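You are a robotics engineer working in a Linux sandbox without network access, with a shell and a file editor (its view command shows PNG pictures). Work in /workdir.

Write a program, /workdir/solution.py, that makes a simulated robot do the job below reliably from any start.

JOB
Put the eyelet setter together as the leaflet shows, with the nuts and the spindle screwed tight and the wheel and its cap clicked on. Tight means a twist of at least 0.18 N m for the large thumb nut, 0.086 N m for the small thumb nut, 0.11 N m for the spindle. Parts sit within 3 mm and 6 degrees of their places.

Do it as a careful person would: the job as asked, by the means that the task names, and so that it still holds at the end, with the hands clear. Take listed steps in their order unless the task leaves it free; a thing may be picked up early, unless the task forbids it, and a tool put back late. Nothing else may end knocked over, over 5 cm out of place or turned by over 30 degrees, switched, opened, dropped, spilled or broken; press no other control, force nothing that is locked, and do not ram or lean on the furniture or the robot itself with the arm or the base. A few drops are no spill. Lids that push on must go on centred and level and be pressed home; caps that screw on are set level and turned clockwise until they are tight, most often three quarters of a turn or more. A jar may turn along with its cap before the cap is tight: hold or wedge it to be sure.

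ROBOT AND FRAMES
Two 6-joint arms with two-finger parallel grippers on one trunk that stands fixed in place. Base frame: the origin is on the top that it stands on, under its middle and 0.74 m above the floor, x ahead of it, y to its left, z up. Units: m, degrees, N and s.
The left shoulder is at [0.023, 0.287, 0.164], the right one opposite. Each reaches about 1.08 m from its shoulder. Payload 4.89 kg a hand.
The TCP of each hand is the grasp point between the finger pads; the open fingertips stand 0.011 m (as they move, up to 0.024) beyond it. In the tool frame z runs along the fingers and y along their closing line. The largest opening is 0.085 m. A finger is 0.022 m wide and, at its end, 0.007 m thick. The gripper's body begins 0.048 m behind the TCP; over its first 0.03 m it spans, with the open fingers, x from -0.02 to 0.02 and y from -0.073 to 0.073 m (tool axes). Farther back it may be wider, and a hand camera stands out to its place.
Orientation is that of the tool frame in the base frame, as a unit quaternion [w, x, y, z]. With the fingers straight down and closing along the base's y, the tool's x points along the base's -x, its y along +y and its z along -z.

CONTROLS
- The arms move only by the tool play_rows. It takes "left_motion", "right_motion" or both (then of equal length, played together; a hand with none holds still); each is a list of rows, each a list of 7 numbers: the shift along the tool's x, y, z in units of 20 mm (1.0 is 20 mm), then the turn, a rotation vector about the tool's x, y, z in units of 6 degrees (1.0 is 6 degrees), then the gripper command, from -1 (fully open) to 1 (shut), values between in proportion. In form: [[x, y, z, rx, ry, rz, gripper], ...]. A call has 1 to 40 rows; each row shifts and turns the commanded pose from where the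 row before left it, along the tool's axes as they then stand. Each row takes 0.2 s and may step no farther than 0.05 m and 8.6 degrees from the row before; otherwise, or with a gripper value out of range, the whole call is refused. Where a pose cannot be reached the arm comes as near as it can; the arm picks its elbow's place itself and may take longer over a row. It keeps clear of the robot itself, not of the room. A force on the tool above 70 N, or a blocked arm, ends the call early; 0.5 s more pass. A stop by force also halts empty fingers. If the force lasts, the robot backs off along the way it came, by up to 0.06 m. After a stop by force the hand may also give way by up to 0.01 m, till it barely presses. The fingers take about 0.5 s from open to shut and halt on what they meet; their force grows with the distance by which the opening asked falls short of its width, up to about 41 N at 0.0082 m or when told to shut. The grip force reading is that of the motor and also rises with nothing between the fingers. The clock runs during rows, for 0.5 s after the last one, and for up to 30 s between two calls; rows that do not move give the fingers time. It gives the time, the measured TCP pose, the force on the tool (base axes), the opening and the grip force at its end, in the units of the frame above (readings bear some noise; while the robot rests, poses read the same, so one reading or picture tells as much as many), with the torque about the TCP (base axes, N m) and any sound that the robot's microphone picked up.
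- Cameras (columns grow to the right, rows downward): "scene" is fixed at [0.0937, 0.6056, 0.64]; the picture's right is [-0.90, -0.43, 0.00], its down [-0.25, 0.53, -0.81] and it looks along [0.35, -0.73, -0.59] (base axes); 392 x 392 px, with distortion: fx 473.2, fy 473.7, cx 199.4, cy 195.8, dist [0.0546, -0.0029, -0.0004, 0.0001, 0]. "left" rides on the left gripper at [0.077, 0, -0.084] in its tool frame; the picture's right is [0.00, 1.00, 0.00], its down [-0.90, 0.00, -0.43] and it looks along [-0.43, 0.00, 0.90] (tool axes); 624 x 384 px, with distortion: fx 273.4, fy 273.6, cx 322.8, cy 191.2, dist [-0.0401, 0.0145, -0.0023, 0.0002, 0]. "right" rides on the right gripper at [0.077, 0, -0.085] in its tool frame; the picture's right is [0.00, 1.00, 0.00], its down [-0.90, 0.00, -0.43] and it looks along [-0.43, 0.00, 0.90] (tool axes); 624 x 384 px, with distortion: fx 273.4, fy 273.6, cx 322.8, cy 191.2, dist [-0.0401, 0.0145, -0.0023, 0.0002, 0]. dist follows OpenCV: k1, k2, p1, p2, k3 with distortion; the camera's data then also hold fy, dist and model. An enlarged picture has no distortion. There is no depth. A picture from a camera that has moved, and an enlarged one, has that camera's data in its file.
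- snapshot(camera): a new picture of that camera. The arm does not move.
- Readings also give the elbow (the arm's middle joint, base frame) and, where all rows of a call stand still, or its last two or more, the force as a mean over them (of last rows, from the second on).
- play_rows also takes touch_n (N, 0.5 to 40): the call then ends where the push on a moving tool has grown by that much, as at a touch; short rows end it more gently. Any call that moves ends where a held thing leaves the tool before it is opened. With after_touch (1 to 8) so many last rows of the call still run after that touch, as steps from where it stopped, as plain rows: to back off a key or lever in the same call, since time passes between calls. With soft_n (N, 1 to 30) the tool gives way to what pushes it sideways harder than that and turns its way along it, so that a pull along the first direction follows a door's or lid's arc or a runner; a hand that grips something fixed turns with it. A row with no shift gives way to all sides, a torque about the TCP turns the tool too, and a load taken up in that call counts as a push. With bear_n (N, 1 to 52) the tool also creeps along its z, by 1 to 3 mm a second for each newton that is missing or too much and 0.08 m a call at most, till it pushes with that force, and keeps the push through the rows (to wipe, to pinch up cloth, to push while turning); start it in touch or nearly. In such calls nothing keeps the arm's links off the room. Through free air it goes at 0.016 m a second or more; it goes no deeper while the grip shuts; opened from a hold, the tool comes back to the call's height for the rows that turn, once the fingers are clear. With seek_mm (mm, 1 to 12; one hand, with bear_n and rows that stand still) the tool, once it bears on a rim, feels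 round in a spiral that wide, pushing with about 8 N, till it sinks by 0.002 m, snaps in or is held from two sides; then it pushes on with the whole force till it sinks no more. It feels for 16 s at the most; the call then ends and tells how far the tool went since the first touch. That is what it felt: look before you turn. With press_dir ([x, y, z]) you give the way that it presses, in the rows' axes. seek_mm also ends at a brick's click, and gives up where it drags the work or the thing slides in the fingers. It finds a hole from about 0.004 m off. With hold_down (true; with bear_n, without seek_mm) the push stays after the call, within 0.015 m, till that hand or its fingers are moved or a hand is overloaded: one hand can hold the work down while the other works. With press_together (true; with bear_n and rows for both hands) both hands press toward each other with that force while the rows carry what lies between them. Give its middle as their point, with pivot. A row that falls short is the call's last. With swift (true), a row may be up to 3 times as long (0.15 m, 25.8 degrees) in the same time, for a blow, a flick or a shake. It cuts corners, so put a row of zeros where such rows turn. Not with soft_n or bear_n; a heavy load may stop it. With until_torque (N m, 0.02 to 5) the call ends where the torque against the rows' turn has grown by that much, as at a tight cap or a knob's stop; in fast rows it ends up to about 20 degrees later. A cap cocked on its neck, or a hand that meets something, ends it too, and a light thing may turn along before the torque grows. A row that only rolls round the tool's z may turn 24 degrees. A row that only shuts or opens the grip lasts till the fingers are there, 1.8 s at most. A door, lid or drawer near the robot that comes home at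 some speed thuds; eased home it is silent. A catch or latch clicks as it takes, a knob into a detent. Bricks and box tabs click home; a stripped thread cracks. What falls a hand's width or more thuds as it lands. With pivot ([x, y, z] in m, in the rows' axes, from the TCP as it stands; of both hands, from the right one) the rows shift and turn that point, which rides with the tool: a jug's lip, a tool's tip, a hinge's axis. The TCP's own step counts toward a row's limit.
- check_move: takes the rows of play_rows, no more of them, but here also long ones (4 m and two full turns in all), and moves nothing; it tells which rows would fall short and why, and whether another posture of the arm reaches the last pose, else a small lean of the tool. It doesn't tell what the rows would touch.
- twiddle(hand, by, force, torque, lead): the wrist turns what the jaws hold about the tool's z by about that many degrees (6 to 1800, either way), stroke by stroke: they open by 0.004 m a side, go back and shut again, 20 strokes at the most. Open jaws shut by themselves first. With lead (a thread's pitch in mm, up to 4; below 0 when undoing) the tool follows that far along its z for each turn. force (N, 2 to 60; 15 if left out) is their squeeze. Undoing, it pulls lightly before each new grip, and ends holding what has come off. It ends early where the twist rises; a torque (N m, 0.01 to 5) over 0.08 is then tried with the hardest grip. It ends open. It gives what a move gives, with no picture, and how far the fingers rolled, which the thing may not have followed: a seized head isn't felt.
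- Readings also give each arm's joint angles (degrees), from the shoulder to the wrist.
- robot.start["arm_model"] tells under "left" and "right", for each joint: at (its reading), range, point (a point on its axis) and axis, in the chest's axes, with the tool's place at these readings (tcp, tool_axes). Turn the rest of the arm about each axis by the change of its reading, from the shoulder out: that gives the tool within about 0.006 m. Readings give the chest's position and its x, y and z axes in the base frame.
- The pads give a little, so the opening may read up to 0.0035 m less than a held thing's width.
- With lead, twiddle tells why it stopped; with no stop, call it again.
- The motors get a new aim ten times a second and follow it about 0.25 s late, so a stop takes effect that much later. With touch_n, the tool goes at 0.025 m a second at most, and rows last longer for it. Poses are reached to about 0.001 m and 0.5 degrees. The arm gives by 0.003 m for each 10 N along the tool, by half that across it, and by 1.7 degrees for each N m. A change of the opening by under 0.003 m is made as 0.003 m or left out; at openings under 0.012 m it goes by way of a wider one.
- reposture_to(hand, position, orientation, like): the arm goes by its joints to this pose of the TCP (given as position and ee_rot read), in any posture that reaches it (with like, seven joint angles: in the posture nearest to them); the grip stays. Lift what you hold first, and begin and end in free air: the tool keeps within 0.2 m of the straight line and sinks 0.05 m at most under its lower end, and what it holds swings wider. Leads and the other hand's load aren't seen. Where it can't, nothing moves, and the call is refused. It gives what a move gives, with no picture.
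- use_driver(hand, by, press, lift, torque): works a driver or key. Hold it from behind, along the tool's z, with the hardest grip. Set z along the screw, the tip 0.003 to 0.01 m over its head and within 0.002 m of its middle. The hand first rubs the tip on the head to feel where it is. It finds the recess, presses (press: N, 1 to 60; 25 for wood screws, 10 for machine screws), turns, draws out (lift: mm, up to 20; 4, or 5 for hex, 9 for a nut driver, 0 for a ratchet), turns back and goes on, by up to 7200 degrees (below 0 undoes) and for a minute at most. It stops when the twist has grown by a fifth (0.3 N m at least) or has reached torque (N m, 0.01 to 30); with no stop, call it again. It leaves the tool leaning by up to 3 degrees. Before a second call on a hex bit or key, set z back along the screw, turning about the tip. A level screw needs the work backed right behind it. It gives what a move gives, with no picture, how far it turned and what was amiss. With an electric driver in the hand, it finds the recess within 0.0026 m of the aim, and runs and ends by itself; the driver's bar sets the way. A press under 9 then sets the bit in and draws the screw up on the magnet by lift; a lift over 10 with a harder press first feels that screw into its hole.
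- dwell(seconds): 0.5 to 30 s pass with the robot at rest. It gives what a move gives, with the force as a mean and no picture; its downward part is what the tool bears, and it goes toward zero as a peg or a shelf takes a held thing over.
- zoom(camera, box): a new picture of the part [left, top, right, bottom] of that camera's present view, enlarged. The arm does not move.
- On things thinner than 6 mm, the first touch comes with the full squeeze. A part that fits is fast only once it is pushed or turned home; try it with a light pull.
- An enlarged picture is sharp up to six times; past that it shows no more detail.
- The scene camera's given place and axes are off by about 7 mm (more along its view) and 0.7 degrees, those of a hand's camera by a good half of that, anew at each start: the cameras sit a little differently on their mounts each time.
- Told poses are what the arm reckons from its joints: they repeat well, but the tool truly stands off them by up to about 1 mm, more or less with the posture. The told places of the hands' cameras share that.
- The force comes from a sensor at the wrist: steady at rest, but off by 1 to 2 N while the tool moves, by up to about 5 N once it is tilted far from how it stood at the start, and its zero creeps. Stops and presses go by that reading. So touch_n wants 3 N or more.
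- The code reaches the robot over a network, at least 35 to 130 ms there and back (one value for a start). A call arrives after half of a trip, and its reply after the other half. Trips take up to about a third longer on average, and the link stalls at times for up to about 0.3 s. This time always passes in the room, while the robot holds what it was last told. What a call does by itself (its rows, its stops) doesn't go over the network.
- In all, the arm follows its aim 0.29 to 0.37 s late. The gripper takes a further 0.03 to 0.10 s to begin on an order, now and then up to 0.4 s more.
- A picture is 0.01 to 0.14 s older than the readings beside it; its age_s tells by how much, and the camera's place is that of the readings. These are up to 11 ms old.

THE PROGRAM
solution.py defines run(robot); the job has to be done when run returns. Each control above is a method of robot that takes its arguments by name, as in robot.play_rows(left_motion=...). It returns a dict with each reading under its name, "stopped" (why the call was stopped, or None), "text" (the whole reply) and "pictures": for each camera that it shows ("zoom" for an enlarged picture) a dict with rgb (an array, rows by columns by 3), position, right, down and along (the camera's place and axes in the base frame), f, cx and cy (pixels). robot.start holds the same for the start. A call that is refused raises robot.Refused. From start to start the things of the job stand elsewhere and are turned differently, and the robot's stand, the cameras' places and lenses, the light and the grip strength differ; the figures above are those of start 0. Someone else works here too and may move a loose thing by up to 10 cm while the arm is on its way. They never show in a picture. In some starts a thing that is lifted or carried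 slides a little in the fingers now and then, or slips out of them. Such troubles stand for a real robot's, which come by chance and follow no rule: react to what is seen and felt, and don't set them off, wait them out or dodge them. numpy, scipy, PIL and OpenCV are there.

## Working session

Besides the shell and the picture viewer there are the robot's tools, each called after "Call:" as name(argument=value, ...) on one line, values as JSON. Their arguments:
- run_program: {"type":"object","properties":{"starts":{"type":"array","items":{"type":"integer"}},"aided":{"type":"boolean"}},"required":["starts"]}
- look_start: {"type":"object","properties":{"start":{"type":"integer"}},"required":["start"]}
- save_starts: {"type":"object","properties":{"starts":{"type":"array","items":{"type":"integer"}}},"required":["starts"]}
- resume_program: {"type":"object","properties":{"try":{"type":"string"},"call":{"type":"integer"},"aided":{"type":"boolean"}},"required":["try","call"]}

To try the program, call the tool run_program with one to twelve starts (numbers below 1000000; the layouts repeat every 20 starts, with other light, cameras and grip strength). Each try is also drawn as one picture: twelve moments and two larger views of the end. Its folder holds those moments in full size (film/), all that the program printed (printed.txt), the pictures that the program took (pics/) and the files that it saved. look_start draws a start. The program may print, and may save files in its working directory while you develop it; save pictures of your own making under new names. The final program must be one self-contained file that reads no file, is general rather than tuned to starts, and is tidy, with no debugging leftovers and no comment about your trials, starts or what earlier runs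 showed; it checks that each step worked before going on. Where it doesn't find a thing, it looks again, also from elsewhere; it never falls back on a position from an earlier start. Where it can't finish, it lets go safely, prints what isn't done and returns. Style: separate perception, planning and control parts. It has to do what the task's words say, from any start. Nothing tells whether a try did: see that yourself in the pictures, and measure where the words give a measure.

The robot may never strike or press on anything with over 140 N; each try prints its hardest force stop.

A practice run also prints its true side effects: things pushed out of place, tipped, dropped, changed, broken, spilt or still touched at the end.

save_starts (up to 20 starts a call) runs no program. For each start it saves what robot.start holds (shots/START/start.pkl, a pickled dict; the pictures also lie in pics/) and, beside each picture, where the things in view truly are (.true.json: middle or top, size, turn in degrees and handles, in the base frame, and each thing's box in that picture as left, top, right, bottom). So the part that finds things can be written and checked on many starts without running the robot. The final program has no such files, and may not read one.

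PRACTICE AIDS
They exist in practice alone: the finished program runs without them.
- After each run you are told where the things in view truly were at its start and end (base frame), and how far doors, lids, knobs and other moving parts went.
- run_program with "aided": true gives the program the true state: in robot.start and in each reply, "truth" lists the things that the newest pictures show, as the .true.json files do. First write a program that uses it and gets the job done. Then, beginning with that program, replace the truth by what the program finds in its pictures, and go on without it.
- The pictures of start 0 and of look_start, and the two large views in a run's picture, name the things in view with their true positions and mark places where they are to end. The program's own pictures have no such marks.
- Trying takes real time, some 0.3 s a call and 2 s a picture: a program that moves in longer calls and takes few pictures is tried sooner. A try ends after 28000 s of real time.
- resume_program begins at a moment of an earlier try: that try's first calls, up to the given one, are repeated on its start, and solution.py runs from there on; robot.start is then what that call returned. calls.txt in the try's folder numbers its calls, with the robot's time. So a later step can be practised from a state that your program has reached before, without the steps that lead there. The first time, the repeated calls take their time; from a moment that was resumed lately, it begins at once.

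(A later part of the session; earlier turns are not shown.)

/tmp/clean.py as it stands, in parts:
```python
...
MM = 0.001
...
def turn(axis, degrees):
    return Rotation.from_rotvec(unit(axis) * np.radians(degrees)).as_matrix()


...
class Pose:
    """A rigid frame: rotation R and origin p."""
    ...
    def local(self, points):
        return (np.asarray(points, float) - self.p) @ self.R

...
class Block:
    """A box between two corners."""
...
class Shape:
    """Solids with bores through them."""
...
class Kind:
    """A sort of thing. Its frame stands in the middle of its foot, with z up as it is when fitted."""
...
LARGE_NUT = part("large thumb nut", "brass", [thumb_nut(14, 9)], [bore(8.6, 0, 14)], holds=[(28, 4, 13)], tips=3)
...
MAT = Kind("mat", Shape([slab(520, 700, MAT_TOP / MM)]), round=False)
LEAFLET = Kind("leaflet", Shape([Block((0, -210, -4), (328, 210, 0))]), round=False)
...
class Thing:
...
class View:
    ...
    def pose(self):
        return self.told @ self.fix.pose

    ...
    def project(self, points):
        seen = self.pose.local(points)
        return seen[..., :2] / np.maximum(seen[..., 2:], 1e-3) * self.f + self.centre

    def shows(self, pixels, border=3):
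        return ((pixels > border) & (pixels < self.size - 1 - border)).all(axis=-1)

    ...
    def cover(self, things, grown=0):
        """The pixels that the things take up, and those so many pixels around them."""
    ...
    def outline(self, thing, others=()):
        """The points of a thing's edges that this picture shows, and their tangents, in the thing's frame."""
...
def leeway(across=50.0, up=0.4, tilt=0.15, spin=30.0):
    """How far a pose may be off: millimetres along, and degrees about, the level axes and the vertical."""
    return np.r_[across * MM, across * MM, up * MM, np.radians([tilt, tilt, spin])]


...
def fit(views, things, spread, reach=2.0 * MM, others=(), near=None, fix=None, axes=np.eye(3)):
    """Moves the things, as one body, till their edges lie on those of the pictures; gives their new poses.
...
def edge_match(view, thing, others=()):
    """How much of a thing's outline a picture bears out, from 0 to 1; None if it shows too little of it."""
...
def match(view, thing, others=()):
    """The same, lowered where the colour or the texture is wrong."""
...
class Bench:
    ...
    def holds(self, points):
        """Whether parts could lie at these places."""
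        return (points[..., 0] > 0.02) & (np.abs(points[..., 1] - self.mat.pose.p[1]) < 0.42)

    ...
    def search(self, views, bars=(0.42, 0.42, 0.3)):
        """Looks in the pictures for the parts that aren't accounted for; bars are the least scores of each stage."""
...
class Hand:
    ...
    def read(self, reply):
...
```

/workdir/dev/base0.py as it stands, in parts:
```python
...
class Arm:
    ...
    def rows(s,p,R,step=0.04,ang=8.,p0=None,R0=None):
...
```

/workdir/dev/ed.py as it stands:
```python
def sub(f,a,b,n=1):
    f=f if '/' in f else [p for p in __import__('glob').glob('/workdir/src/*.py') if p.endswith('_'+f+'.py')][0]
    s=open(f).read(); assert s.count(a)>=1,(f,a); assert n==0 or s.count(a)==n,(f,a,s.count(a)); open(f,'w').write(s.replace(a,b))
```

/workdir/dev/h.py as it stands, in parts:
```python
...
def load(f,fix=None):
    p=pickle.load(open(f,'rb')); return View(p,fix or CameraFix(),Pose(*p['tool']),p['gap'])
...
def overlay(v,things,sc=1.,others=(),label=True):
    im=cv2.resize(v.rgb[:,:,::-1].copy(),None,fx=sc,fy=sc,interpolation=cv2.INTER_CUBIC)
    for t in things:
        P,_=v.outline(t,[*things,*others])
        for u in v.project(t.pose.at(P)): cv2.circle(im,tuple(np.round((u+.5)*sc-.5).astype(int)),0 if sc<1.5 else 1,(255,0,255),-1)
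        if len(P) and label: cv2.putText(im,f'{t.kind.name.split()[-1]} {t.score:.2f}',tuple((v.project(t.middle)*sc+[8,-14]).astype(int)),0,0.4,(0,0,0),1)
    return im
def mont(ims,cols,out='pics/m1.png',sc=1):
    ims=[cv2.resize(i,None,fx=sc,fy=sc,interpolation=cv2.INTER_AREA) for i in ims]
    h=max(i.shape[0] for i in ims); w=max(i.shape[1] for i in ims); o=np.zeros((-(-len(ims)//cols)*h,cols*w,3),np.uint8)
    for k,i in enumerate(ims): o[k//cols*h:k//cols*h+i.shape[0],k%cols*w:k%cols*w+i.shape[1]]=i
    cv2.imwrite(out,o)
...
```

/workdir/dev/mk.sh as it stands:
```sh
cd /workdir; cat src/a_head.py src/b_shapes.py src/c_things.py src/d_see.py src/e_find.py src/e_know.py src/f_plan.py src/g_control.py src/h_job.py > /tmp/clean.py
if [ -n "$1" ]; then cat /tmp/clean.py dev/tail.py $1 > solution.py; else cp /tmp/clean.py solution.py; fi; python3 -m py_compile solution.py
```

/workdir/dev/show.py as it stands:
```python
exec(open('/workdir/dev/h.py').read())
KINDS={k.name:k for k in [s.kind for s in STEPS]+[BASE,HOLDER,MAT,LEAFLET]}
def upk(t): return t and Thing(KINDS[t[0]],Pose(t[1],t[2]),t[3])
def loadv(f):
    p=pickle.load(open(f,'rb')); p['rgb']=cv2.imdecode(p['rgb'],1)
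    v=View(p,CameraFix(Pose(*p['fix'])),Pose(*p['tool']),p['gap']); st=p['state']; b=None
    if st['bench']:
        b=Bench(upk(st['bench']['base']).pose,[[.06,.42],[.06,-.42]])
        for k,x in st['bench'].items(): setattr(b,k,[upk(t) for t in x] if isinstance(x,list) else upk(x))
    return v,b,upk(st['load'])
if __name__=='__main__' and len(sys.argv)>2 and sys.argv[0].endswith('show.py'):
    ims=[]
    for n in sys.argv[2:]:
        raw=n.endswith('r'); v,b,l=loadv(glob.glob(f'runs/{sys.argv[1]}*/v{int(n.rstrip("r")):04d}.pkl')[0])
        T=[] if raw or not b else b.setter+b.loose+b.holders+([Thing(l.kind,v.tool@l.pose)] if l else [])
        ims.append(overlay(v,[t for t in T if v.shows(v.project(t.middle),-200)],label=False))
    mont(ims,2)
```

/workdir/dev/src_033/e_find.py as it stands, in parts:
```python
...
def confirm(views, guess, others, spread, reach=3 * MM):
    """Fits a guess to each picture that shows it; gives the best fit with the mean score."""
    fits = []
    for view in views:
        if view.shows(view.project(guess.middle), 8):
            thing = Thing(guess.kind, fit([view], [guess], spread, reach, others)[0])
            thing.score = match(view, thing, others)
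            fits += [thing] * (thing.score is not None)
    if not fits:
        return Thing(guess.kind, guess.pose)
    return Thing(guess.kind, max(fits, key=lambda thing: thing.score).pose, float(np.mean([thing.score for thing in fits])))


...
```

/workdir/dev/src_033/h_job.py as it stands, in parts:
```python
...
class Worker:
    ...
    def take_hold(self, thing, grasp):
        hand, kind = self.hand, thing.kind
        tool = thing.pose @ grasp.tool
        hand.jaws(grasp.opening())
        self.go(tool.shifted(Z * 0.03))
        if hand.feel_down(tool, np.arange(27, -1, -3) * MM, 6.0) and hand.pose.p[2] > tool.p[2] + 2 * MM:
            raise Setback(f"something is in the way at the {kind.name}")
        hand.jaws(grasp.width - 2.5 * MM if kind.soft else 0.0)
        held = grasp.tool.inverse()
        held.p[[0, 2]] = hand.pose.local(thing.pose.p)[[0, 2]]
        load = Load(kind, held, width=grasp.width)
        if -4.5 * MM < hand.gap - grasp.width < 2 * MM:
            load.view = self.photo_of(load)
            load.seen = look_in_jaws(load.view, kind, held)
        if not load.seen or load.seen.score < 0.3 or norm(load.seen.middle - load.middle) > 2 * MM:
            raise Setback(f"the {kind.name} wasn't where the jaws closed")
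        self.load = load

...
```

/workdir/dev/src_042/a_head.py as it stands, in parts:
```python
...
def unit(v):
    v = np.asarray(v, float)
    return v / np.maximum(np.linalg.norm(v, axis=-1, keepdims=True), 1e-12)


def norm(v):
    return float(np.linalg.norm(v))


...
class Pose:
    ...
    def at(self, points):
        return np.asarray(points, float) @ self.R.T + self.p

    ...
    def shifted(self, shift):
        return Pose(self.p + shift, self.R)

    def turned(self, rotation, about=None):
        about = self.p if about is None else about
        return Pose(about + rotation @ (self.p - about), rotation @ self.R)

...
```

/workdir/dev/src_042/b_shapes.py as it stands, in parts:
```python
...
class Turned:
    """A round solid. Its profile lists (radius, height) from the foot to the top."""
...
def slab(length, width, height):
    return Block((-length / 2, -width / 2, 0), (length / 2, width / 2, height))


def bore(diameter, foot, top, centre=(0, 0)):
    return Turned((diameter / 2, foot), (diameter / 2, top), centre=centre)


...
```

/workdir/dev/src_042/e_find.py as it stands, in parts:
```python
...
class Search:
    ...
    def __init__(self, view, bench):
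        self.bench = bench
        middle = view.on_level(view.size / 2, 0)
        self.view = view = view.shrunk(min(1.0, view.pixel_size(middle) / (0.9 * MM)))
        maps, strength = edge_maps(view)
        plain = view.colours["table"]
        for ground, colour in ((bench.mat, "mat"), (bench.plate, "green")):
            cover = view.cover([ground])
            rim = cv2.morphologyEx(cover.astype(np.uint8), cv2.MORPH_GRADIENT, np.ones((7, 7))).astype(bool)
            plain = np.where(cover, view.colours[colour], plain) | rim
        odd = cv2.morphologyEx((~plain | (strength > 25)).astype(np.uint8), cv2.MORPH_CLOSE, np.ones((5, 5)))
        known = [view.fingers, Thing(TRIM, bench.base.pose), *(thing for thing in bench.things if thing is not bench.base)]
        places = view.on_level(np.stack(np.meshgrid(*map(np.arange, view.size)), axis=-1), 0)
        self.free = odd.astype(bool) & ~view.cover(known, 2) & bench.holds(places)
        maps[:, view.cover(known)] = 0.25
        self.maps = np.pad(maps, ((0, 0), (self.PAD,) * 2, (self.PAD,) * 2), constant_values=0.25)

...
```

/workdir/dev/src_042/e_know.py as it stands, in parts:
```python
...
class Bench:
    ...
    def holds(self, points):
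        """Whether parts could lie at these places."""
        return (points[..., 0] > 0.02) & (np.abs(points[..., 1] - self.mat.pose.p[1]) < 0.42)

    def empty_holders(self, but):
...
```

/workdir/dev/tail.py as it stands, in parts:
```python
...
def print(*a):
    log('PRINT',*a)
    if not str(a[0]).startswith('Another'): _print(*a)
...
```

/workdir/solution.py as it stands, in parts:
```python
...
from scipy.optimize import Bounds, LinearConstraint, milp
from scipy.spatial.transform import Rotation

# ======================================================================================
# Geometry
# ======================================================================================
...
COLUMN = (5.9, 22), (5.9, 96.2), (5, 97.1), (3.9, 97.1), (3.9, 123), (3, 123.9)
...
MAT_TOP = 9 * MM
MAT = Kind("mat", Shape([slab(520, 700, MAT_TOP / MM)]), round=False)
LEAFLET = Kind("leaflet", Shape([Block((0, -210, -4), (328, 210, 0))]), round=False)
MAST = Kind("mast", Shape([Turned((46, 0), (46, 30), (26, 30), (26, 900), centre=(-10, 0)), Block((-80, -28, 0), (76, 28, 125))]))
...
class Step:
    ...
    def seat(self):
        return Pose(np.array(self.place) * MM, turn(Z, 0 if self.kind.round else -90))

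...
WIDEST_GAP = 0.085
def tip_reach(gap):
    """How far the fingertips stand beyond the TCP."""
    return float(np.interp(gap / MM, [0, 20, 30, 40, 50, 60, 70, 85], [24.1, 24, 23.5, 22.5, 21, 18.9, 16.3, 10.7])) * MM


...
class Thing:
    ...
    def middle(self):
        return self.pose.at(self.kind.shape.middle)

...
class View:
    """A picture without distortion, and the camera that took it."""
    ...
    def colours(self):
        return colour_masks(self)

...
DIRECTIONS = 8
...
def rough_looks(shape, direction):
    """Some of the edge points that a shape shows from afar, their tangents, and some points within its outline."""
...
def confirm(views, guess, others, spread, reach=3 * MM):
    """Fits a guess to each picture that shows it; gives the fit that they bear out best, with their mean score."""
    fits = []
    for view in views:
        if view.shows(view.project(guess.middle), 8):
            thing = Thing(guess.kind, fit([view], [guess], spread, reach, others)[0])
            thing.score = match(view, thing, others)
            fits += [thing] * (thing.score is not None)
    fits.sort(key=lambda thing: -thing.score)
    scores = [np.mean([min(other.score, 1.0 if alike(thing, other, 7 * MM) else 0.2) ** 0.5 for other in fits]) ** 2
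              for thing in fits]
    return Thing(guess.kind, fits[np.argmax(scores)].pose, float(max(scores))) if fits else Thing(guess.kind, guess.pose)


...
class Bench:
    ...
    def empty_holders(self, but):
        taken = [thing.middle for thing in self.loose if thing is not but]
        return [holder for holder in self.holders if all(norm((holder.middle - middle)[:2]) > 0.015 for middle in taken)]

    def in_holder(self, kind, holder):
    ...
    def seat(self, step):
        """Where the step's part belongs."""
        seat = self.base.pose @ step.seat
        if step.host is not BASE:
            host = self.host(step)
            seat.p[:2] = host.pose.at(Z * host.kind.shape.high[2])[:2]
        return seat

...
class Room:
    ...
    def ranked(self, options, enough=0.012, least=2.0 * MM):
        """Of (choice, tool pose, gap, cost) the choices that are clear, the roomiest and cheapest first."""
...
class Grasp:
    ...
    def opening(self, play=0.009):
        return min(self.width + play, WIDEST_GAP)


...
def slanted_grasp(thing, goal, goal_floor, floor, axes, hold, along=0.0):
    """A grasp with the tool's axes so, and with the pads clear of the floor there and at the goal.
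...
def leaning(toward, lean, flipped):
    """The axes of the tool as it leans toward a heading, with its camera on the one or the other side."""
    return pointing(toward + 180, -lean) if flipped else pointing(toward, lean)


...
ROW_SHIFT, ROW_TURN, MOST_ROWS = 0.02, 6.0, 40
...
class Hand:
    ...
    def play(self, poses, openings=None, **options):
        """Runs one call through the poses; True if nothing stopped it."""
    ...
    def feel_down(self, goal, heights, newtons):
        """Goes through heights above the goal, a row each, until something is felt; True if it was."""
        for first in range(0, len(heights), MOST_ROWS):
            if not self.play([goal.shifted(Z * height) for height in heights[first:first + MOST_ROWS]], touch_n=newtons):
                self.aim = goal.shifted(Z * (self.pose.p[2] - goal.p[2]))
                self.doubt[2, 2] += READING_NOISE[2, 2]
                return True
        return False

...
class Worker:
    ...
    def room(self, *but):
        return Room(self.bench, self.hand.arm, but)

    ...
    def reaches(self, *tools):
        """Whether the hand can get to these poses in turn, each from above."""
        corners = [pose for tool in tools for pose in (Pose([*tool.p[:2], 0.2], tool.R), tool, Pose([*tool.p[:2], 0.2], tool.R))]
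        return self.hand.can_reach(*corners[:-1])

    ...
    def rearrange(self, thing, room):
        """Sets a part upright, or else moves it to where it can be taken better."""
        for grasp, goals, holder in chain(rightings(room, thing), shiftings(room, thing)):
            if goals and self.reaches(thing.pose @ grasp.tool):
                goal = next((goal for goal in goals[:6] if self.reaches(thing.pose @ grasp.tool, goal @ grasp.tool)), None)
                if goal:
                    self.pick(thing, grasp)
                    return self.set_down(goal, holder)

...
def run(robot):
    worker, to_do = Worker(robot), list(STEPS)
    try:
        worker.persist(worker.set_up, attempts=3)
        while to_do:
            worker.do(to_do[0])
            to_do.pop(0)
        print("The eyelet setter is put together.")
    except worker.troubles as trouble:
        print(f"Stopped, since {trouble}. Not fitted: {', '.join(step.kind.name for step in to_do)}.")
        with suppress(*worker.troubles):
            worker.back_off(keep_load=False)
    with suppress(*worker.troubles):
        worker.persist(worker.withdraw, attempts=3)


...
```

View /workdir/pics/m1.png

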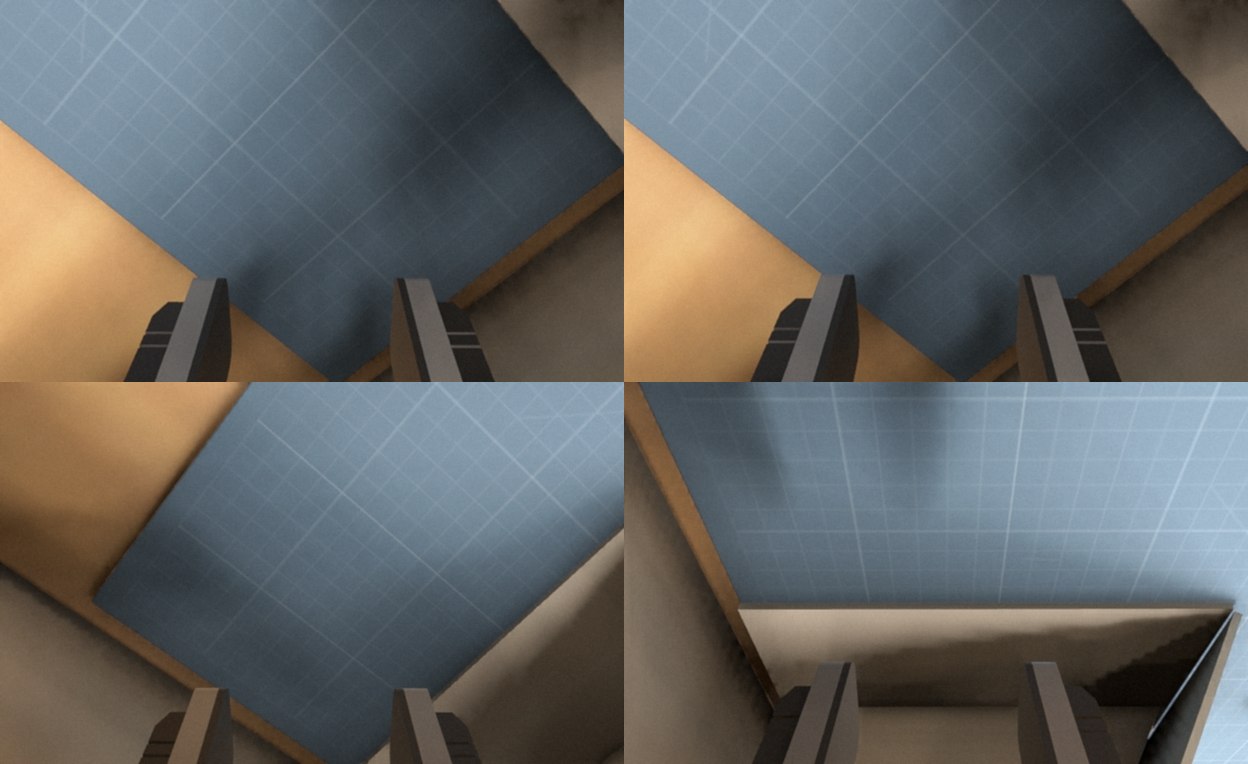

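```bash
cd /workdir && export OMP_NUM_THREADS=1; cat > /tmp/a.py <<'E'
import sys; sys.argv=['x']
exec(open('/workdir/dev/show.py').read())
v,b,l=loadv('runs/042_start77/v0507.pkl')
V=[loadv(f'runs/042_start77/v{n:04d}.pkl')[0] for n in (475,476,480,481,485,486,492,493,497,498,502,503)]
b=loadv('runs/042_start77/v0503.pkl')[1]; b.loose=[]
print(b.base.pose.p,b.mat.pose.p,b.leaflet.pose.p)
b.search(V)
for t in b.loose: print(t.kind.name,np.round(t.middle,3),round(t.score,2),round(t.pose.tilt))
t=[t for t in b.loose if t.kind is LARGE_NUT][0]
ims=[]
for i,v in enumerate(V):
    if v.shows(v.project(t.middle),8):
        print(i,match(v,t,b.things),len(v.outline(t,b.things)[0]),v.project(t.middle)); ims.append(overlay(v,[t],label=False))
mont(ims[:4],2)
E
python3 /tmp/a.py
```

```text
[ 0.38098842 -0.03944047  0.00900282] [ 4.70252078e-01 -3.92677143e-02  1.07207553e-06] [ 0.54074212 -0.03683775  0.00746736]
spindle [ 0.388 -0.317  0.022] 0.64 90
hand wheel [0.481 0.163 0.019] 0.67 0
hub cap [0.418 0.076 0.015] 0.74 0
large thumb nut [ 0.653 -0.284  0.023] 0.78 80
1 None 0 [289.44986954 361.10021204]
7 0.7811888533744602 81 [269.87333604 362.37706748]
```

View /workdir/pics/m1.png

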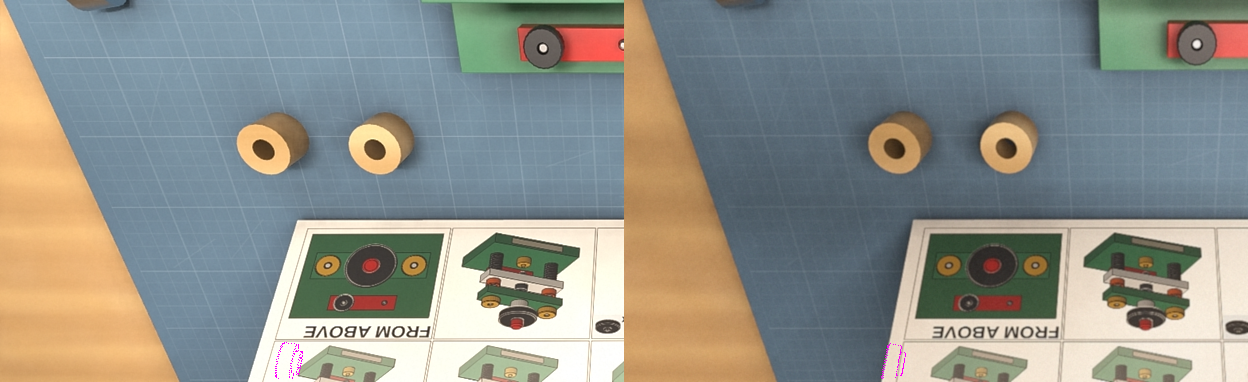

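```bash
cd /workdir && export OMP_NUM_THREADS=1; cat > /tmp/a.py <<'E'
import sys; sys.argv=['x']
exec(open('/workdir/dev/show.py').read())
ims=[]
for run,ns in (('042_start77',(476,493)),):
  for n in ns:
    v,b,l=loadv(f'runs/{run}/v{n:04d}.pkl'); ims.append(overlay(v,[b.leaflet,b.mat],label=False))
for run in sorted(glob.glob('runs/04[02]_start*')):
    f=sorted(glob.glob(run+'/v*.pkl'))[-1]; v,b,l=loadv(f); f0=sorted(glob.glob(run+'/v*.pkl'))[25]; b0=loadv(f0)[1]
    print(run,np.round(b0.base.pose.local(b.leaflet.pose.p)/MM,1),round(b.leaflet.pose.tilt,1),round(b.leaflet.pose.yaw,1),np.round(b.leaflet.pose.R[:,1],3),'mat',np.round(b0.base.pose.local(b.mat.pose.p)/MM,1),round(b.mat.pose.yaw,1),round(b0.base.pose.yaw,1))
mont(ims[:4],2)
E
python3 /tmp/a.py
```

```text
runs/040_start64 [158.7   2.    0.2] 53.9 -0.1 [-0.004  1.     0.005] mat [88.9 -0.4 -9. ] 0.1 0.1
runs/040_start65 [160.5  -2.4  -1.4] 54.9 -1.2 [-0.009  1.     0.021] mat [90.2 -0.  -9. ] -0.0 0.0
runs/040_start66 [160.3  -2.3  -2.2] 55.4 -0.9 [-0.004  1.     0.013] mat [90.1 -0.4 -9. ] -0.0 -0.0
runs/040_start67 [158.7  -1.9   0.7] 53.6 -1.0 [-0.009  1.     0.019] mat [89.4 -0.3 -9. ] -0.0 0.4
runs/040_start68 [159.3  -1.9   0.6] 53.7 -1.3 [-0.012  1.     0.026] mat [89.6 -0.9 -9. ] 0.0 -0.1
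runs/040_start69 [158.4  -1.4  -1.5] 54.9 -0.8 [0.002 1.    0.008] mat [89.4 -0.4 -9. ] -0.1 -0.3
runs/042_start70 [160.3   2.   -2.1] 55.3 0.7 [ 0.006  1.    -0.013] mat [90.4  0.1 -9. ] -0.0 0.1
runs/042_start71 [160.7   1.9  -1.4] 54.8 -0.0 [ 0.002  1.    -0.001] mat [90.3  0.8 -9. ] -0.0 0.1
runs/042_start72 [159.1   2.5  -1.6] 54.9 0.4 [ 0.002  1.    -0.006] mat [89.6 -0.  -9. ] -0.0 -0.1
runs/042_start73 [159.7  -2.7  -1.3] 54.8 -0.6 [-0.012  1.     0.016] mat [89.1  0.6 -9. ] 0.2 -0.2
runs/042_start74 [159.3   1.1   0.5] 53.7 -0.5 [-0.004  1.     0.009] mat [89.5 -0.6 -9. ] -0.1 0.1
runs/042_start75 [ 1.595e+02  1.000e-01 -0.000e+00] 54.0 1.3 [ 0.008  1.    -0.023] mat [89.5 -1.  -9. ] 0.1 0.1
runs/042_start76 [159.4  -1.5  -0.8] 54.5 -0.6 [-0.001  1.     0.008] mat [89.6  0.7 -9. ] -0.1 -0.1
runs/042_start77 [160.6   2.7  -1.6] 54.9 1.2 [ 0.008  1.    -0.021] mat [90.1  0.3 -9. ] 0.1 0.0
```

View /workdir/pics/m1.png

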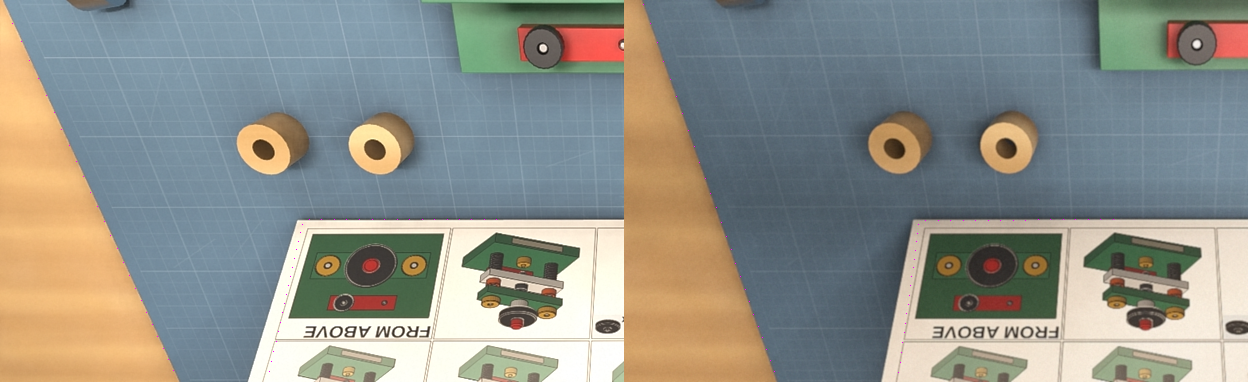

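```bash
cd /workdir && cat > /tmp/e.py <<'E'
exec(open('/workdir/dev/ed.py').read())
sub('know','''        """Whether parts could lie at these places."""
        return (points[..., 0] > 0.02) & (np.abs(points[..., 1] - self.mat.pose.p[1]) < 0.42)
''','''        """Whether parts could lie at these places: on or beside the mat, but not under the leaflet."""
        ahead, aside = points[..., 0], np.abs(points[..., 1] - self.mat.pose.p[1])
        far = np.where(aside < LEAFLET.shape.high[1], self.leaflet.pose.p[0], self.mat.pose.p[0] + MAT.shape.high[0])
        return (ahead > 0.02) & (ahead < far) & (aside < 0.42)
''')
sub('find','''        self.free = odd.astype(bool) & ~view.cover(known, 2) & bench.holds(places)
''','''        self.free = odd.astype(bool) & ~view.cover(known, 2) & ~view.cover([bench.leaflet], 14) & bench.holds(places)
''')
E
python3 /tmp/e.py; awk 'length>120 {print FILENAME":"FNR": "$0}' src/*.py; cat dev/det2.sh
```

```text
src/c_things.py:73: BASE = Kind("base", Shape([slab(109.35, 149.15, 22), Turned(*COLUMN, centre=(-12, 48)), Turned(*COLUMN, centre=(-12, -48)),
src/c_things.py:78: TRIM = Kind("its posts, hole and label", Shape([*BASE.shape.solids[1:], *BASE.shape.bores, Block((-55, -50, 2), (-54, 50, 20))]))
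src/c_things.py:83: MAST = Kind("mast", Shape([Turned((46, 0), (46, 30), (26, 30), (26, 900), centre=(-10, 0)), Block((-80, -28, 0), (76, 28, 125))]))
src/c_things.py:138:     return float(np.interp(gap / MM, [0, 20, 30, 40, 50, 60, 70, 85], [24.1, 24, 23.5, 22.5, 21, 18.9, 16.3, 10.7])) * MM
src/d_see.py:41:         return View({**self.picture, "rgb": rgb, "f": self.f * scale, "cx": cx, "cy": cy}, self.fix, self.tool, self.gap)
src/d_see.py:146:     return jacobian / noise, offsets / noise, clear * min(1.0, 60 / len(points)), np.full(len(points), reach / size / noise)
src/e_find.py:38:     """For each of some directions, how clear an edge lies across it at or beside each pixel; and the edges' strength."""
src/e_find.py:47:     maps = [cv2.dilate(clear * np.cos(angle - k * np.pi / DIRECTIONS) ** 12, np.ones((3, 3))) for k in range(DIRECTIONS)]
src/e_find.py:114:         known = [view.fingers, Thing(TRIM, bench.base.pose), *(thing for thing in bench.things if thing is not bench.base)]
src/e_find.py:125:         mask = cv2.morphologyEx((self.free & self.view.colours[colour]).astype(np.uint8), cv2.MORPH_CLOSE, np.ones((15, 15)))
src/e_find.py:147:                 return (np.clip(np.round(pixels - anchor), -self.PAD, self.PAD).astype(int) + self.PAD + [u0, v0]).T[::-1]
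src/e_find.py:153:                 points, tangents, face = rough_looks(shape, tuple(np.round(unit(pose.local(view.pose.p) - shape.middle) * 6)))
src/e_find.py:196:     return Thing(guess.kind, fits[np.argmax(scores)].pose, float(max(scores))) if fits else Thing(guess.kind, guess.pose)
src/e_know.py:15:     chosen = milp(-gains, constraints=LinearConstraint(np.array(rows, float), ub=limits), integrality=1, bounds=Bounds(0, 1)).x
src/e_know.py:86:         return [holder for holder in self.holders if all(norm((holder.middle - middle)[:2]) > 0.015 for middle in taken)]
src/e_know.py:154:         fits = [confirm(views, Thing(step.kind, self.seat(step).shifted(Z * height)), self.setter, leeway(0.6, 0.05, 0.05, 1), MM)
src/e_know.py:233:         return Pose().turned(turn(Y, slide[2]), Z * 0.8 * tip_reach(self.width)).shifted([slide[0] * MM, 0, slide[1] * MM])
src/f_plan.py:93:         strange = np.all([beyond[:, 1] > 0.055, *(np.linalg.norm(points - thing.middle, axis=1) > 0.08 for thing in self.but)], axis=0)
src/f_plan.py:170:     return room.ranked((grasp, thing.pose @ grasp.tool, grasp.opening(), abs(grasp.tool.p[0]) / (4 * MM)) for grasp in grasps)
src/f_plan.py:224:     spots = [room.bench.mat.pose.at([x, y, MAT_TOP]) for x in np.arange(-0.21, 0.02, 0.03) for y in np.arange(-0.28, 0.29, 0.04)]
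src/f_plan.py:226:     roominess = [min(np.linalg.norm((room.points - spot)[:, :2], axis=1).min() - thing.kind.shape.radius, 0.07) for spot in spots]
src/f_plan.py:251:             grasp = slanted_grasp(thing, goal, level, floor, leaning(toward, share * swing, flipped), thing.kind.holds[0])
src/g_control.py:17:         rows.append(np.r_[step.p / ROW_SHIFT, spin / ROW_TURN, np.clip(1 - 2 * opening / WIDEST_GAP, -1, 1)].round(7).tolist())
src/g_control.py:111:             if not self.play([goal.shifted(Z * height) for height in heights[first:first + MOST_ROWS]], touch_n=newtons):
src/h_job.py:232:         """Looks where the step's part has got to since it left the fingers; gives it if that is at or above its place."""
src/h_job.py:259:         corners = [pose for tool in tools for pose in (Pose([*tool.p[:2], 0.2], tool.R), tool, Pose([*tool.p[:2], 0.2], tool.R))]
src/h_job.py:286:         if not -4.5 * MM < hand.gap - grasp.width < 2 * MM or seen.score < 0.3 or norm(seen.middle - held.middle) > 2 * MM:
src/h_job.py:299:                 goal = next((goal for goal in goals[:6] if self.reaches(thing.pose @ grasp.tool, goal @ grasp.tool)), None)
export OMP_NUM_THREADS=1; (python3 dev/det2.py $(seq 20 29) > /tmp/a.txt 2>&1 & python3 dev/det2.py $(seq 30 39) > /tmp/b.txt 2>&1; wait); cat /tmp/a.txt /tmp/b.txt
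```

```bash
cd /workdir && ls shots | head -3; python3 - <<'E'
import json,glob
f=sorted(glob.glob('shots/*/pics/*scene*.true.json')+glob.glob('shots/*/*scene*.true.json'))[0]
d=json.load(open(f))
d=d if isinstance(d,list) else d.get('things',d)
for t in (d if isinstance(d,list) else d.items()):
    s=str(t)
    if 'leaf' in s or 'mat' in s or 'stand' in s: print(s[:400])
E
cat > /tmp/a.py <<'E'
import sys; sys.argv=['x']
exec(open('/workdir/dev/show.py').read())
for run in sorted(glob.glob('runs/042_start7[0-3]')):
    fs=sorted(glob.glob(run+'/v*.pkl'))
    L=[loadv(f) for f in fs[:26]]
    b=L[25][1]; V=[v for v,_,_ in L[:23] if v.pose.p[2]>0.44 and np.abs(v.fix.pose.p).sum()>0]
    for half in (210,212,214,216,218):
      out=[]
      for foot in (0,):
        K=Kind('l',Shape([Block((foot,-half,-4),(328,half,0))]),round=False)
        t=Thing(K,Pose(b.base.pose.p+[0.157,0,0],turn(Y,-54)))
        t.pose=fit(V,[t],leeway(30,.01,.5,3),15*MM)[0]
        sc=[edge_match(v,t) for v in V]
        print(run[-2:],len(V),half,np.round(b.base.pose.local(t.pose.p)/MM,1),round(t.pose.tilt,1),np.round(t.pose.R[:,1],3),np.round(np.mean([s for s in sc if s is not None]),2))
E
OMP_NUM_THREADS=1 python3 /tmp/a.py
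```

```text
0
1
10
{'name': 'leaflet', 'centre': [0.634, -0.14, 0.142], 'size': [0.42, 0.193, 0.265], 'yaw': -90.0, 'tilt': 0, 'foot_top_z': [0.009, 0.274], 'box': [15, 47, 199, 261]}
70 12 210 [160.2   2.   -1.9] 55.2 [ 0.006  1.    -0.014] 0.56
70 12 212 [159.9   0.   -1.1] 54.7 [ 0.001  1.    -0.001] 0.58
70 12 214 [160.5  -1.7   0.8] 53.6 [-0.007  1.     0.012] 0.46
70 12 216 [160.4  -4.   -0.6] 54.4 [-0.012  1.     0.014] 0.45
70 12 218 [159.9   5.9  -0.3] 54.2 [ 0.005  1.    -0.003] 0.49
71 12 210 [160.5   1.7  -0.9] 54.5 [ 0.007  1.    -0.014] 0.74
71 12 212 [ 1.615e+02 -1.000e-01 -3.200e+00] 55.9 [0.    1.    0.003] 0.82
71 12 214 [160.4  -2.1  -0.7] 54.4 [0.    1.    0.002] 0.72
71 12 216 [160.2  -3.5  -0.2] 54.1 [-0.007  1.     0.021] 0.7
71 12 218 [160.5   5.4  -0.8] 54.5 [ 0.008  1.    -0.015] 0.68
72 12 210 [159.1   2.4  -1.7] 55.0 [ 0.007  1.    -0.015] 0.58
72 12 212 [ 1.589e+02  1.000e-01 -1.200e+00] 54.7 [ 0.002  1.    -0.004] 0.59
72 12 214 [160.7  -0.9  -0.5] 54.3 [ 0.005  1.    -0.002] 0.44
72 12 216 [160.6   2.9  -0.2] 54.1 [ 0.011  1.    -0.015] 0.43
72 12 218 [160.6   5.   -0.3] 54.2 [ 0.01   1.    -0.013] 0.42
73 12 210 [159.8  -2.8  -1.7] 55.0 [-0.01   1.     0.011] 0.64
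73 12 212 [159.1   0.7  -0.2] 54.2 [ 0.003  1.    -0.019] 0.68
73 12 214 [159.8   1.2   0.5] 53.7 [ 0.003  1.    -0.001] 0.58
73 12 216 [159.2  -3.1  -0.2] 54.1 [-0.006  1.     0.   ] 0.61
73 12 218 [160.2   5.3  -0.6] 54.4 [ 0.006  1.    -0.01 ] 0.55
```

```bash
cd /workdir && cat > /tmp/e.py <<'E'
exec(open('/workdir/dev/ed.py').read())
sub('things','Block((0, -210, -4), (328, 210, 0))','Block((0, -212, -4), (328, 212, 0))')
sub('find','~view.cover([bench.leaflet], 14)','~view.cover([bench.leaflet], 8)')
sub('things','''BASE = Kind("base", Shape([slab(109.35, 149.15, 22), Turned(*COLUMN, centre=(-12, 48)), Turned(*COLUMN, centre=(-12, -48)),
                           Turned((2.5, 22), (2.5, 37.9), (1.7, 38.7), centre=(36, 24)),
                           Turned((2.85, 22), (2.85, 47), (2, 47.8), centre=(36, -20))],
                          [bore(13, 0, 22, (-12, 0))]), "green", round=False)
PLATE = Kind("the base's plate", Shape(BASE.shape.solids[:1]))
TRIM = Kind("its posts, hole and label", Shape([*BASE.shape.solids[1:], *BASE.shape.bores, Block((-55, -50, 2), (-54, 50, 20))]))
''','''POSTS = (Turned(*COLUMN, centre=(-12, 48)), Turned(*COLUMN, centre=(-12, -48)),
         Turned((2.5, 22), (2.5, 37.9), (1.7, 38.7), centre=(36, 24)),
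         Turned((2.85, 22), (2.85, 47), (2, 47.8), centre=(36, -20)))
BASE = Kind("base", Shape([slab(109.35, 149.15, 22), *POSTS], [bore(13, 0, 22, (-12, 0))]), "green", round=False)
PLATE = Kind("the base's plate", Shape(BASE.shape.solids[:1]))
TRIM = Kind("its posts, hole and label", Shape([*POSTS, *BASE.shape.bores, Block((-55, -50, 2), (-54, 50, 20))]))
''')
sub('things','''centre=(-10, 0)), Block((-80, -28, 0), (76, 28, 125))]))''','''centre=(-10, 0)),
                           Block((-80, -28, 0), (76, 28, 125))]))''')
sub('things','''    return float(np.interp(gap / MM, [0, 20, 30, 40, 50, 60, 70, 85], [24.1, 24, 23.5, 22.5, 21, 18.9, 16.3, 10.7])) * MM
''','''    gaps, reaches = [0, 20, 30, 40, 50, 60, 70, 85], [24.1, 24, 23.5, 22.5, 21, 18.9, 16.3, 10.7]
    return float(np.interp(gap / MM, gaps, reaches)) * MM
''')
sub('see','''        return View({**self.picture, "rgb": rgb, "f": self.f * scale, "cx": cx, "cy": cy}, self.fix, self.tool, self.gap)
''','''        picture = {**self.picture, "rgb": rgb, "f": self.f * scale, "cx": cx, "cy": cy}
        return View(picture, self.fix, self.tool, self.gap)
''')
sub('see','''    return jacobian / noise, offsets / noise, clear * min(1.0, 60 / len(points)), np.full(len(points), reach / size / noise)
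''','''    weights = clear * min(1.0, 60 / len(points))
    return jacobian / noise, offsets / noise, weights, np.full(len(points), reach / size / noise)
''')
sub('find','''    """For each of some directions, how clear an edge lies across it at or beside each pixel; and the edges' strength."""''',
'''    """For some directions, how clear an edge lies across each at or beside each pixel; and the edges' strength."""''')
sub('find','''    maps = [cv2.dilate(clear * np.cos(angle - k * np.pi / DIRECTIONS) ** 12, np.ones((3, 3))) for k in range(DIRECTIONS)]
''','''    maps = [cv2.dilate(clear * np.cos(angle - k * np.pi / DIRECTIONS) ** 12, np.ones((3, 3)))
            for k in range(DIRECTIONS)]
''')
sub('find','''        known = [view.fingers, Thing(TRIM, bench.base.pose), *(thing for thing in bench.things if thing is not bench.base)]
''','''        known = [view.fingers, *(Thing(TRIM, thing.pose) if thing is bench.base else thing for thing in bench.things)]
''')
sub('find','''        mask = cv2.morphologyEx((self.free & self.view.colours[colour]).astype(np.uint8), cv2.MORPH_CLOSE, np.ones((15, 15)))
''','''        mask = (self.free & self.view.colours[colour]).astype(np.uint8)
        mask = cv2.morphologyEx(mask, cv2.MORPH_CLOSE, np.ones((15, 15)))
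''')
sub('find','''                return (np.clip(np.round(pixels - anchor), -self.PAD, self.PAD).astype(int) + self.PAD + [u0, v0]).T[::-1]
''','''                offsets = np.clip(np.round(pixels - anchor), -self.PAD, self.PAD).astype(int)
                return (offsets + self.PAD + [u0, v0]).T[::-1]
''')
sub('find','''                points, tangents, face = rough_looks(shape, tuple(np.round(unit(pose.local(view.pose.p) - shape.middle) * 6)))
''','''                direction = np.round(unit(pose.local(view.pose.p) - shape.middle) * 6)
                points, tangents, face = rough_looks(shape, tuple(direction))
''')
sub('find','''    fits.sort(key=lambda thing: -thing.score)
''','''    if not fits:
        return Thing(guess.kind, guess.pose)
    fits.sort(key=lambda thing: -thing.score)
''')
sub('find',''' float(max(scores))) if fits else Thing(guess.kind, guess.pose)''',''' float(max(scores)))''')
sub('know','''    chosen = milp(-gains, constraints=LinearConstraint(np.array(rows, float), ub=limits), integrality=1, bounds=Bounds(0, 1)).x
''','''    rules = LinearConstraint(np.array(rows, float), ub=limits)
    chosen = milp(-gains, constraints=rules, integrality=1, bounds=Bounds(0, 1)).x
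''')
sub('know','''        taken = [thing.middle for thing in self.loose if thing is not but]
        return [holder for holder in self.holders if all(norm((holder.middle - middle)[:2]) > 0.015 for middle in taken)]
''','''        taken = [thing.middle[:2] for thing in self.loose if thing is not but]
        return [holder for holder in self.holders if all(norm(holder.middle[:2] - spot) > 0.015 for spot in taken)]
''')
sub('know','''        fits = [confirm(views, Thing(step.kind, self.seat(step).shifted(Z * height)), self.setter, leeway(0.6, 0.05, 0.05, 1), MM)
                for height in heights]
''','''        guesses = [Thing(step.kind, self.seat(step).shifted(Z * height)) for height in heights]
        fits = [confirm(views, guess, self.setter, leeway(0.6, 0.05, 0.05, 1), MM) for guess in guesses]
''')
sub('know','''        return Pose().turned(turn(Y, slide[2]), Z * 0.8 * tip_reach(self.width)).shifted([slide[0] * MM, 0, slide[1] * MM])
''','''        pivot = Z * 0.8 * tip_reach(self.width)
        return Pose().turned(turn(Y, slide[2]), pivot).shifted([slide[0] * MM, 0, slide[1] * MM])
''')
sub('plan','''        strange = np.all([beyond[:, 1] > 0.055, *(np.linalg.norm(points - thing.middle, axis=1) > 0.08 for thing in self.but)], axis=0)
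        ground[strange] = 0.08
''','''        unseen = [np.linalg.norm(points - thing.middle, axis=1) > 0.08 for thing in self.but]
        ground[np.all([beyond[:, 1] > 0.055, *unseen], axis=0)] = 0.08
''')
sub('plan','''    return room.ranked((grasp, thing.pose @ grasp.tool, grasp.opening(), abs(grasp.tool.p[0]) / (4 * MM)) for grasp in grasps)
''','''    return room.ranked((grasp, thing.pose @ grasp.tool, grasp.opening(), abs(grasp.tool.p[0]) / (4 * MM))
                       for grasp in grasps)
''')
sub('plan','''    spots = [room.bench.mat.pose.at([x, y, MAT_TOP]) for x in np.arange(-0.21, 0.02, 0.03) for y in np.arange(-0.28, 0.29, 0.04)]
''','''    spots = room.bench.mat.pose.at(list(product(np.arange(-0.21, 0.02, 0.03), np.arange(-0.28, 0.29, 0.04), [MAT_TOP])))
''')
sub('plan','''    roominess = [min(np.linalg.norm((room.points - spot)[:, :2], axis=1).min() - thing.kind.shape.radius, 0.07) for spot in spots]
''','''    nearest = [np.linalg.norm((room.points - spot)[:, :2], axis=1).min() for spot in spots]
    roominess = [min(distance - thing.kind.shape.radius, 0.07) for distance in nearest]
''')
sub('plan','''            grasp = slanted_grasp(thing, goal, level, floor, leaning(toward, share * swing, flipped), thing.kind.holds[0])
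''','''            axes = leaning(toward, share * swing, flipped)
            grasp = slanted_grasp(thing, goal, level, floor, axes, thing.kind.holds[0])
''')
sub('control','''        rows.append(np.r_[step.p / ROW_SHIFT, spin / ROW_TURN, np.clip(1 - 2 * opening / WIDEST_GAP, -1, 1)].round(7).tolist())
''','''        command = np.clip(1 - 2 * opening / WIDEST_GAP, -1, 1)
        rows.append(np.r_[step.p / ROW_SHIFT, spin / ROW_TURN, command].round(7).tolist())
''')
sub('control','''        for first in range(0, len(heights), MOST_ROWS):
            if not self.play([goal.shifted(Z * height) for height in heights[first:first + MOST_ROWS]], touch_n=newtons):
''','''        poses = [goal.shifted(Z * height) for height in heights]
        for first in range(0, len(poses), MOST_ROWS):
            if not self.play(poses[first:first + MOST_ROWS], touch_n=newtons):
''')
sub('job','''        """Looks where the step's part has got to since it left the fingers; gives it if that is at or above its place."""''',
'''        """Looks where the step's part has got to since it left the fingers; gives it if it is at or above its place."""''')
sub('job','''        corners = [pose for tool in tools for pose in (Pose([*tool.p[:2], 0.2], tool.R), tool, Pose([*tool.p[:2], 0.2], tool.R))]
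''','''        corners = [Pose([*tool.p[:2], height], tool.R) for tool in tools for height in (0.2, tool.p[2], 0.2)]
''')
sub('job','''        if not -4.5 * MM < hand.gap - grasp.width < 2 * MM or seen.score < 0.3 or norm(seen.middle - held.middle) > 2 * MM:
''','''        felt = -4.5 * MM < hand.gap - grasp.width < 2 * MM
        if not felt or seen.score < 0.3 or norm(seen.middle - held.middle) > 2 * MM:
''')
sub('job','''            if goals and self.reaches(thing.pose @ grasp.tool):
                goal = next((goal for goal in goals[:6] if self.reaches(thing.pose @ grasp.tool, goal @ grasp.tool)), None)
''','''            tool = thing.pose @ grasp.tool
            if goals and self.reaches(tool):
                goal = next((goal for goal in goals[:6] if self.reaches(tool, goal @ grasp.tool)), None)
''')
E
python3 /tmp/e.py; awk 'length>120 {print FILENAME":"FNR": "$0}' src/*.py; head -c 300 src/b_shapes.py | cat -A | head -4; tail -c 100 src/a_head.py | cat -A | tail -4; sh dev/mk.sh; python3 - <<'E'
import re
s=open('/workdir/solution.py').read()
for m in re.finditer(r'(\n+)# =+\n# (.*)\n',s): print(len(m[1]),m[2])
E
sh dev/det2.sh 2>&1 | cut -c1-200
```

```text
$
$
# ======================================================================================$
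# Shapes (given in millimetres)$
    @property$
    def yaw(self):$
        return heading(self.R[:, 0])$
$
2 Geometry
4 Shapes (given in millimetres)
3 The things of the job
3 Perception: pictures, and fitting shapes to their edges
3 Perception: finding things
3 Planning
2 Control
4 The job
20 11.3 H 3 miss [] [-0. -0.] [4. 0.] 
21 11.2 H 3 miss [] [-0.  1.] [4. 1.] 
22 10.8 H 3 miss [] [-1.  2.] [1. 0.] 
23 10.6 H 3 miss [] [-1.  0.] [3. 0.]  [large thumb nut sc0.44 d5 tilt0/38]
24 10.1 H 3 miss [] [-0.  1.] [3. 0.] 
25 9.4 H 3 miss [] [ 0. -0.] [ 4. -0.] 
26 9.6 H 3 miss [] [0. 0.] [3. 0.] 
27 10.4 H 3 miss [] [-1.  0.] [ 3. -0.] 
28 8.2 H 3 miss [] [0. 0.] [3. 0.]  [hub cap sc0.46 d2 tilt0/0]
29 10.3 H 3 miss [] [ 0. -0.] [3. 0.] 
30 10.4 H 3 miss [] [ 0. -0.] [ 4. -1.] 
31 11.5 H 3 miss [] [-0.  0.] [4. 0.] 
32 10.8 H 3 miss [] [-0.  0.] [ 3. -0.] 
33 10.9 H 3 miss [] [-1.  1.] [4. 1.] 
34 11.0 H 3 miss [] [-0.  0.] [ 4. -0.] 
35 9.6 H 3 miss [] [-0. -0.] [ 4. -0.] 
36 9.4 H 3 miss [] [-1. -0.] [ 3. -0.] 
37 10.5 H 3 miss [] [-1.  0.] [3. 0.]  sp147
38 9.4 H 3 miss [] [-0. -0.] [ 4. -1.] 
39 10.6 H 3 miss [] [-0.  0.] [3. 1.] 
```

```bash
cd /workdir && cat > /tmp/e.py <<'E'
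exec(open('/workdir/dev/ed.py').read())
sub('job','''    except worker.troubles as trouble:
        print(f"Stopped''','''    except Exception as trouble:        # whatever it was, the hand has to let go and get clear
        print(f"Stopped''')
import glob
for p in sorted(glob.glob('/workdir/src/*.py')):
    s=open(p).read().strip('\n')+'\n'
    open(p,'w').write(('' if 'a_head' in p else '\n\n')+s)
sub('head','''from scipy.spatial.transform import Rotation

# ====''','''from scipy.spatial.transform import Rotation


# ====''')
E
python3 /tmp/e.py; sh dev/mk.sh; grep -n -A3 -B3 "^# Control\|^def best_expl" solution.py | head -30; python3 - <<'E'
import re
s=open('/workdir/solution.py').read()
print([len(m[1]) for m in re.finditer(r'(\n+)# =+\n# (.*)\n',s)], len(re.findall(r'\n\n\n\n',s)))
E
cp -r src dev/src_043; sh dev/mk.sh dev/none.py
```

```text
840-    return kept[:count]
841-
842-
843:def best_explanation(candidates, wanted, least):
844-    """The set of candidates with the best scores in which none overlap and no kind is there too often."""
845-    if not candidates:
846-        return []
--
1433-
1434-
1435-# ======================================================================================
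1436:# Control
1437-# ======================================================================================
1438-
1439-ROW_SHIFT, ROW_TURN, MOST_ROWS = 0.02, 6.0, 40
[3, 3, 3, 3, 3, 3, 3, 3] 0
```

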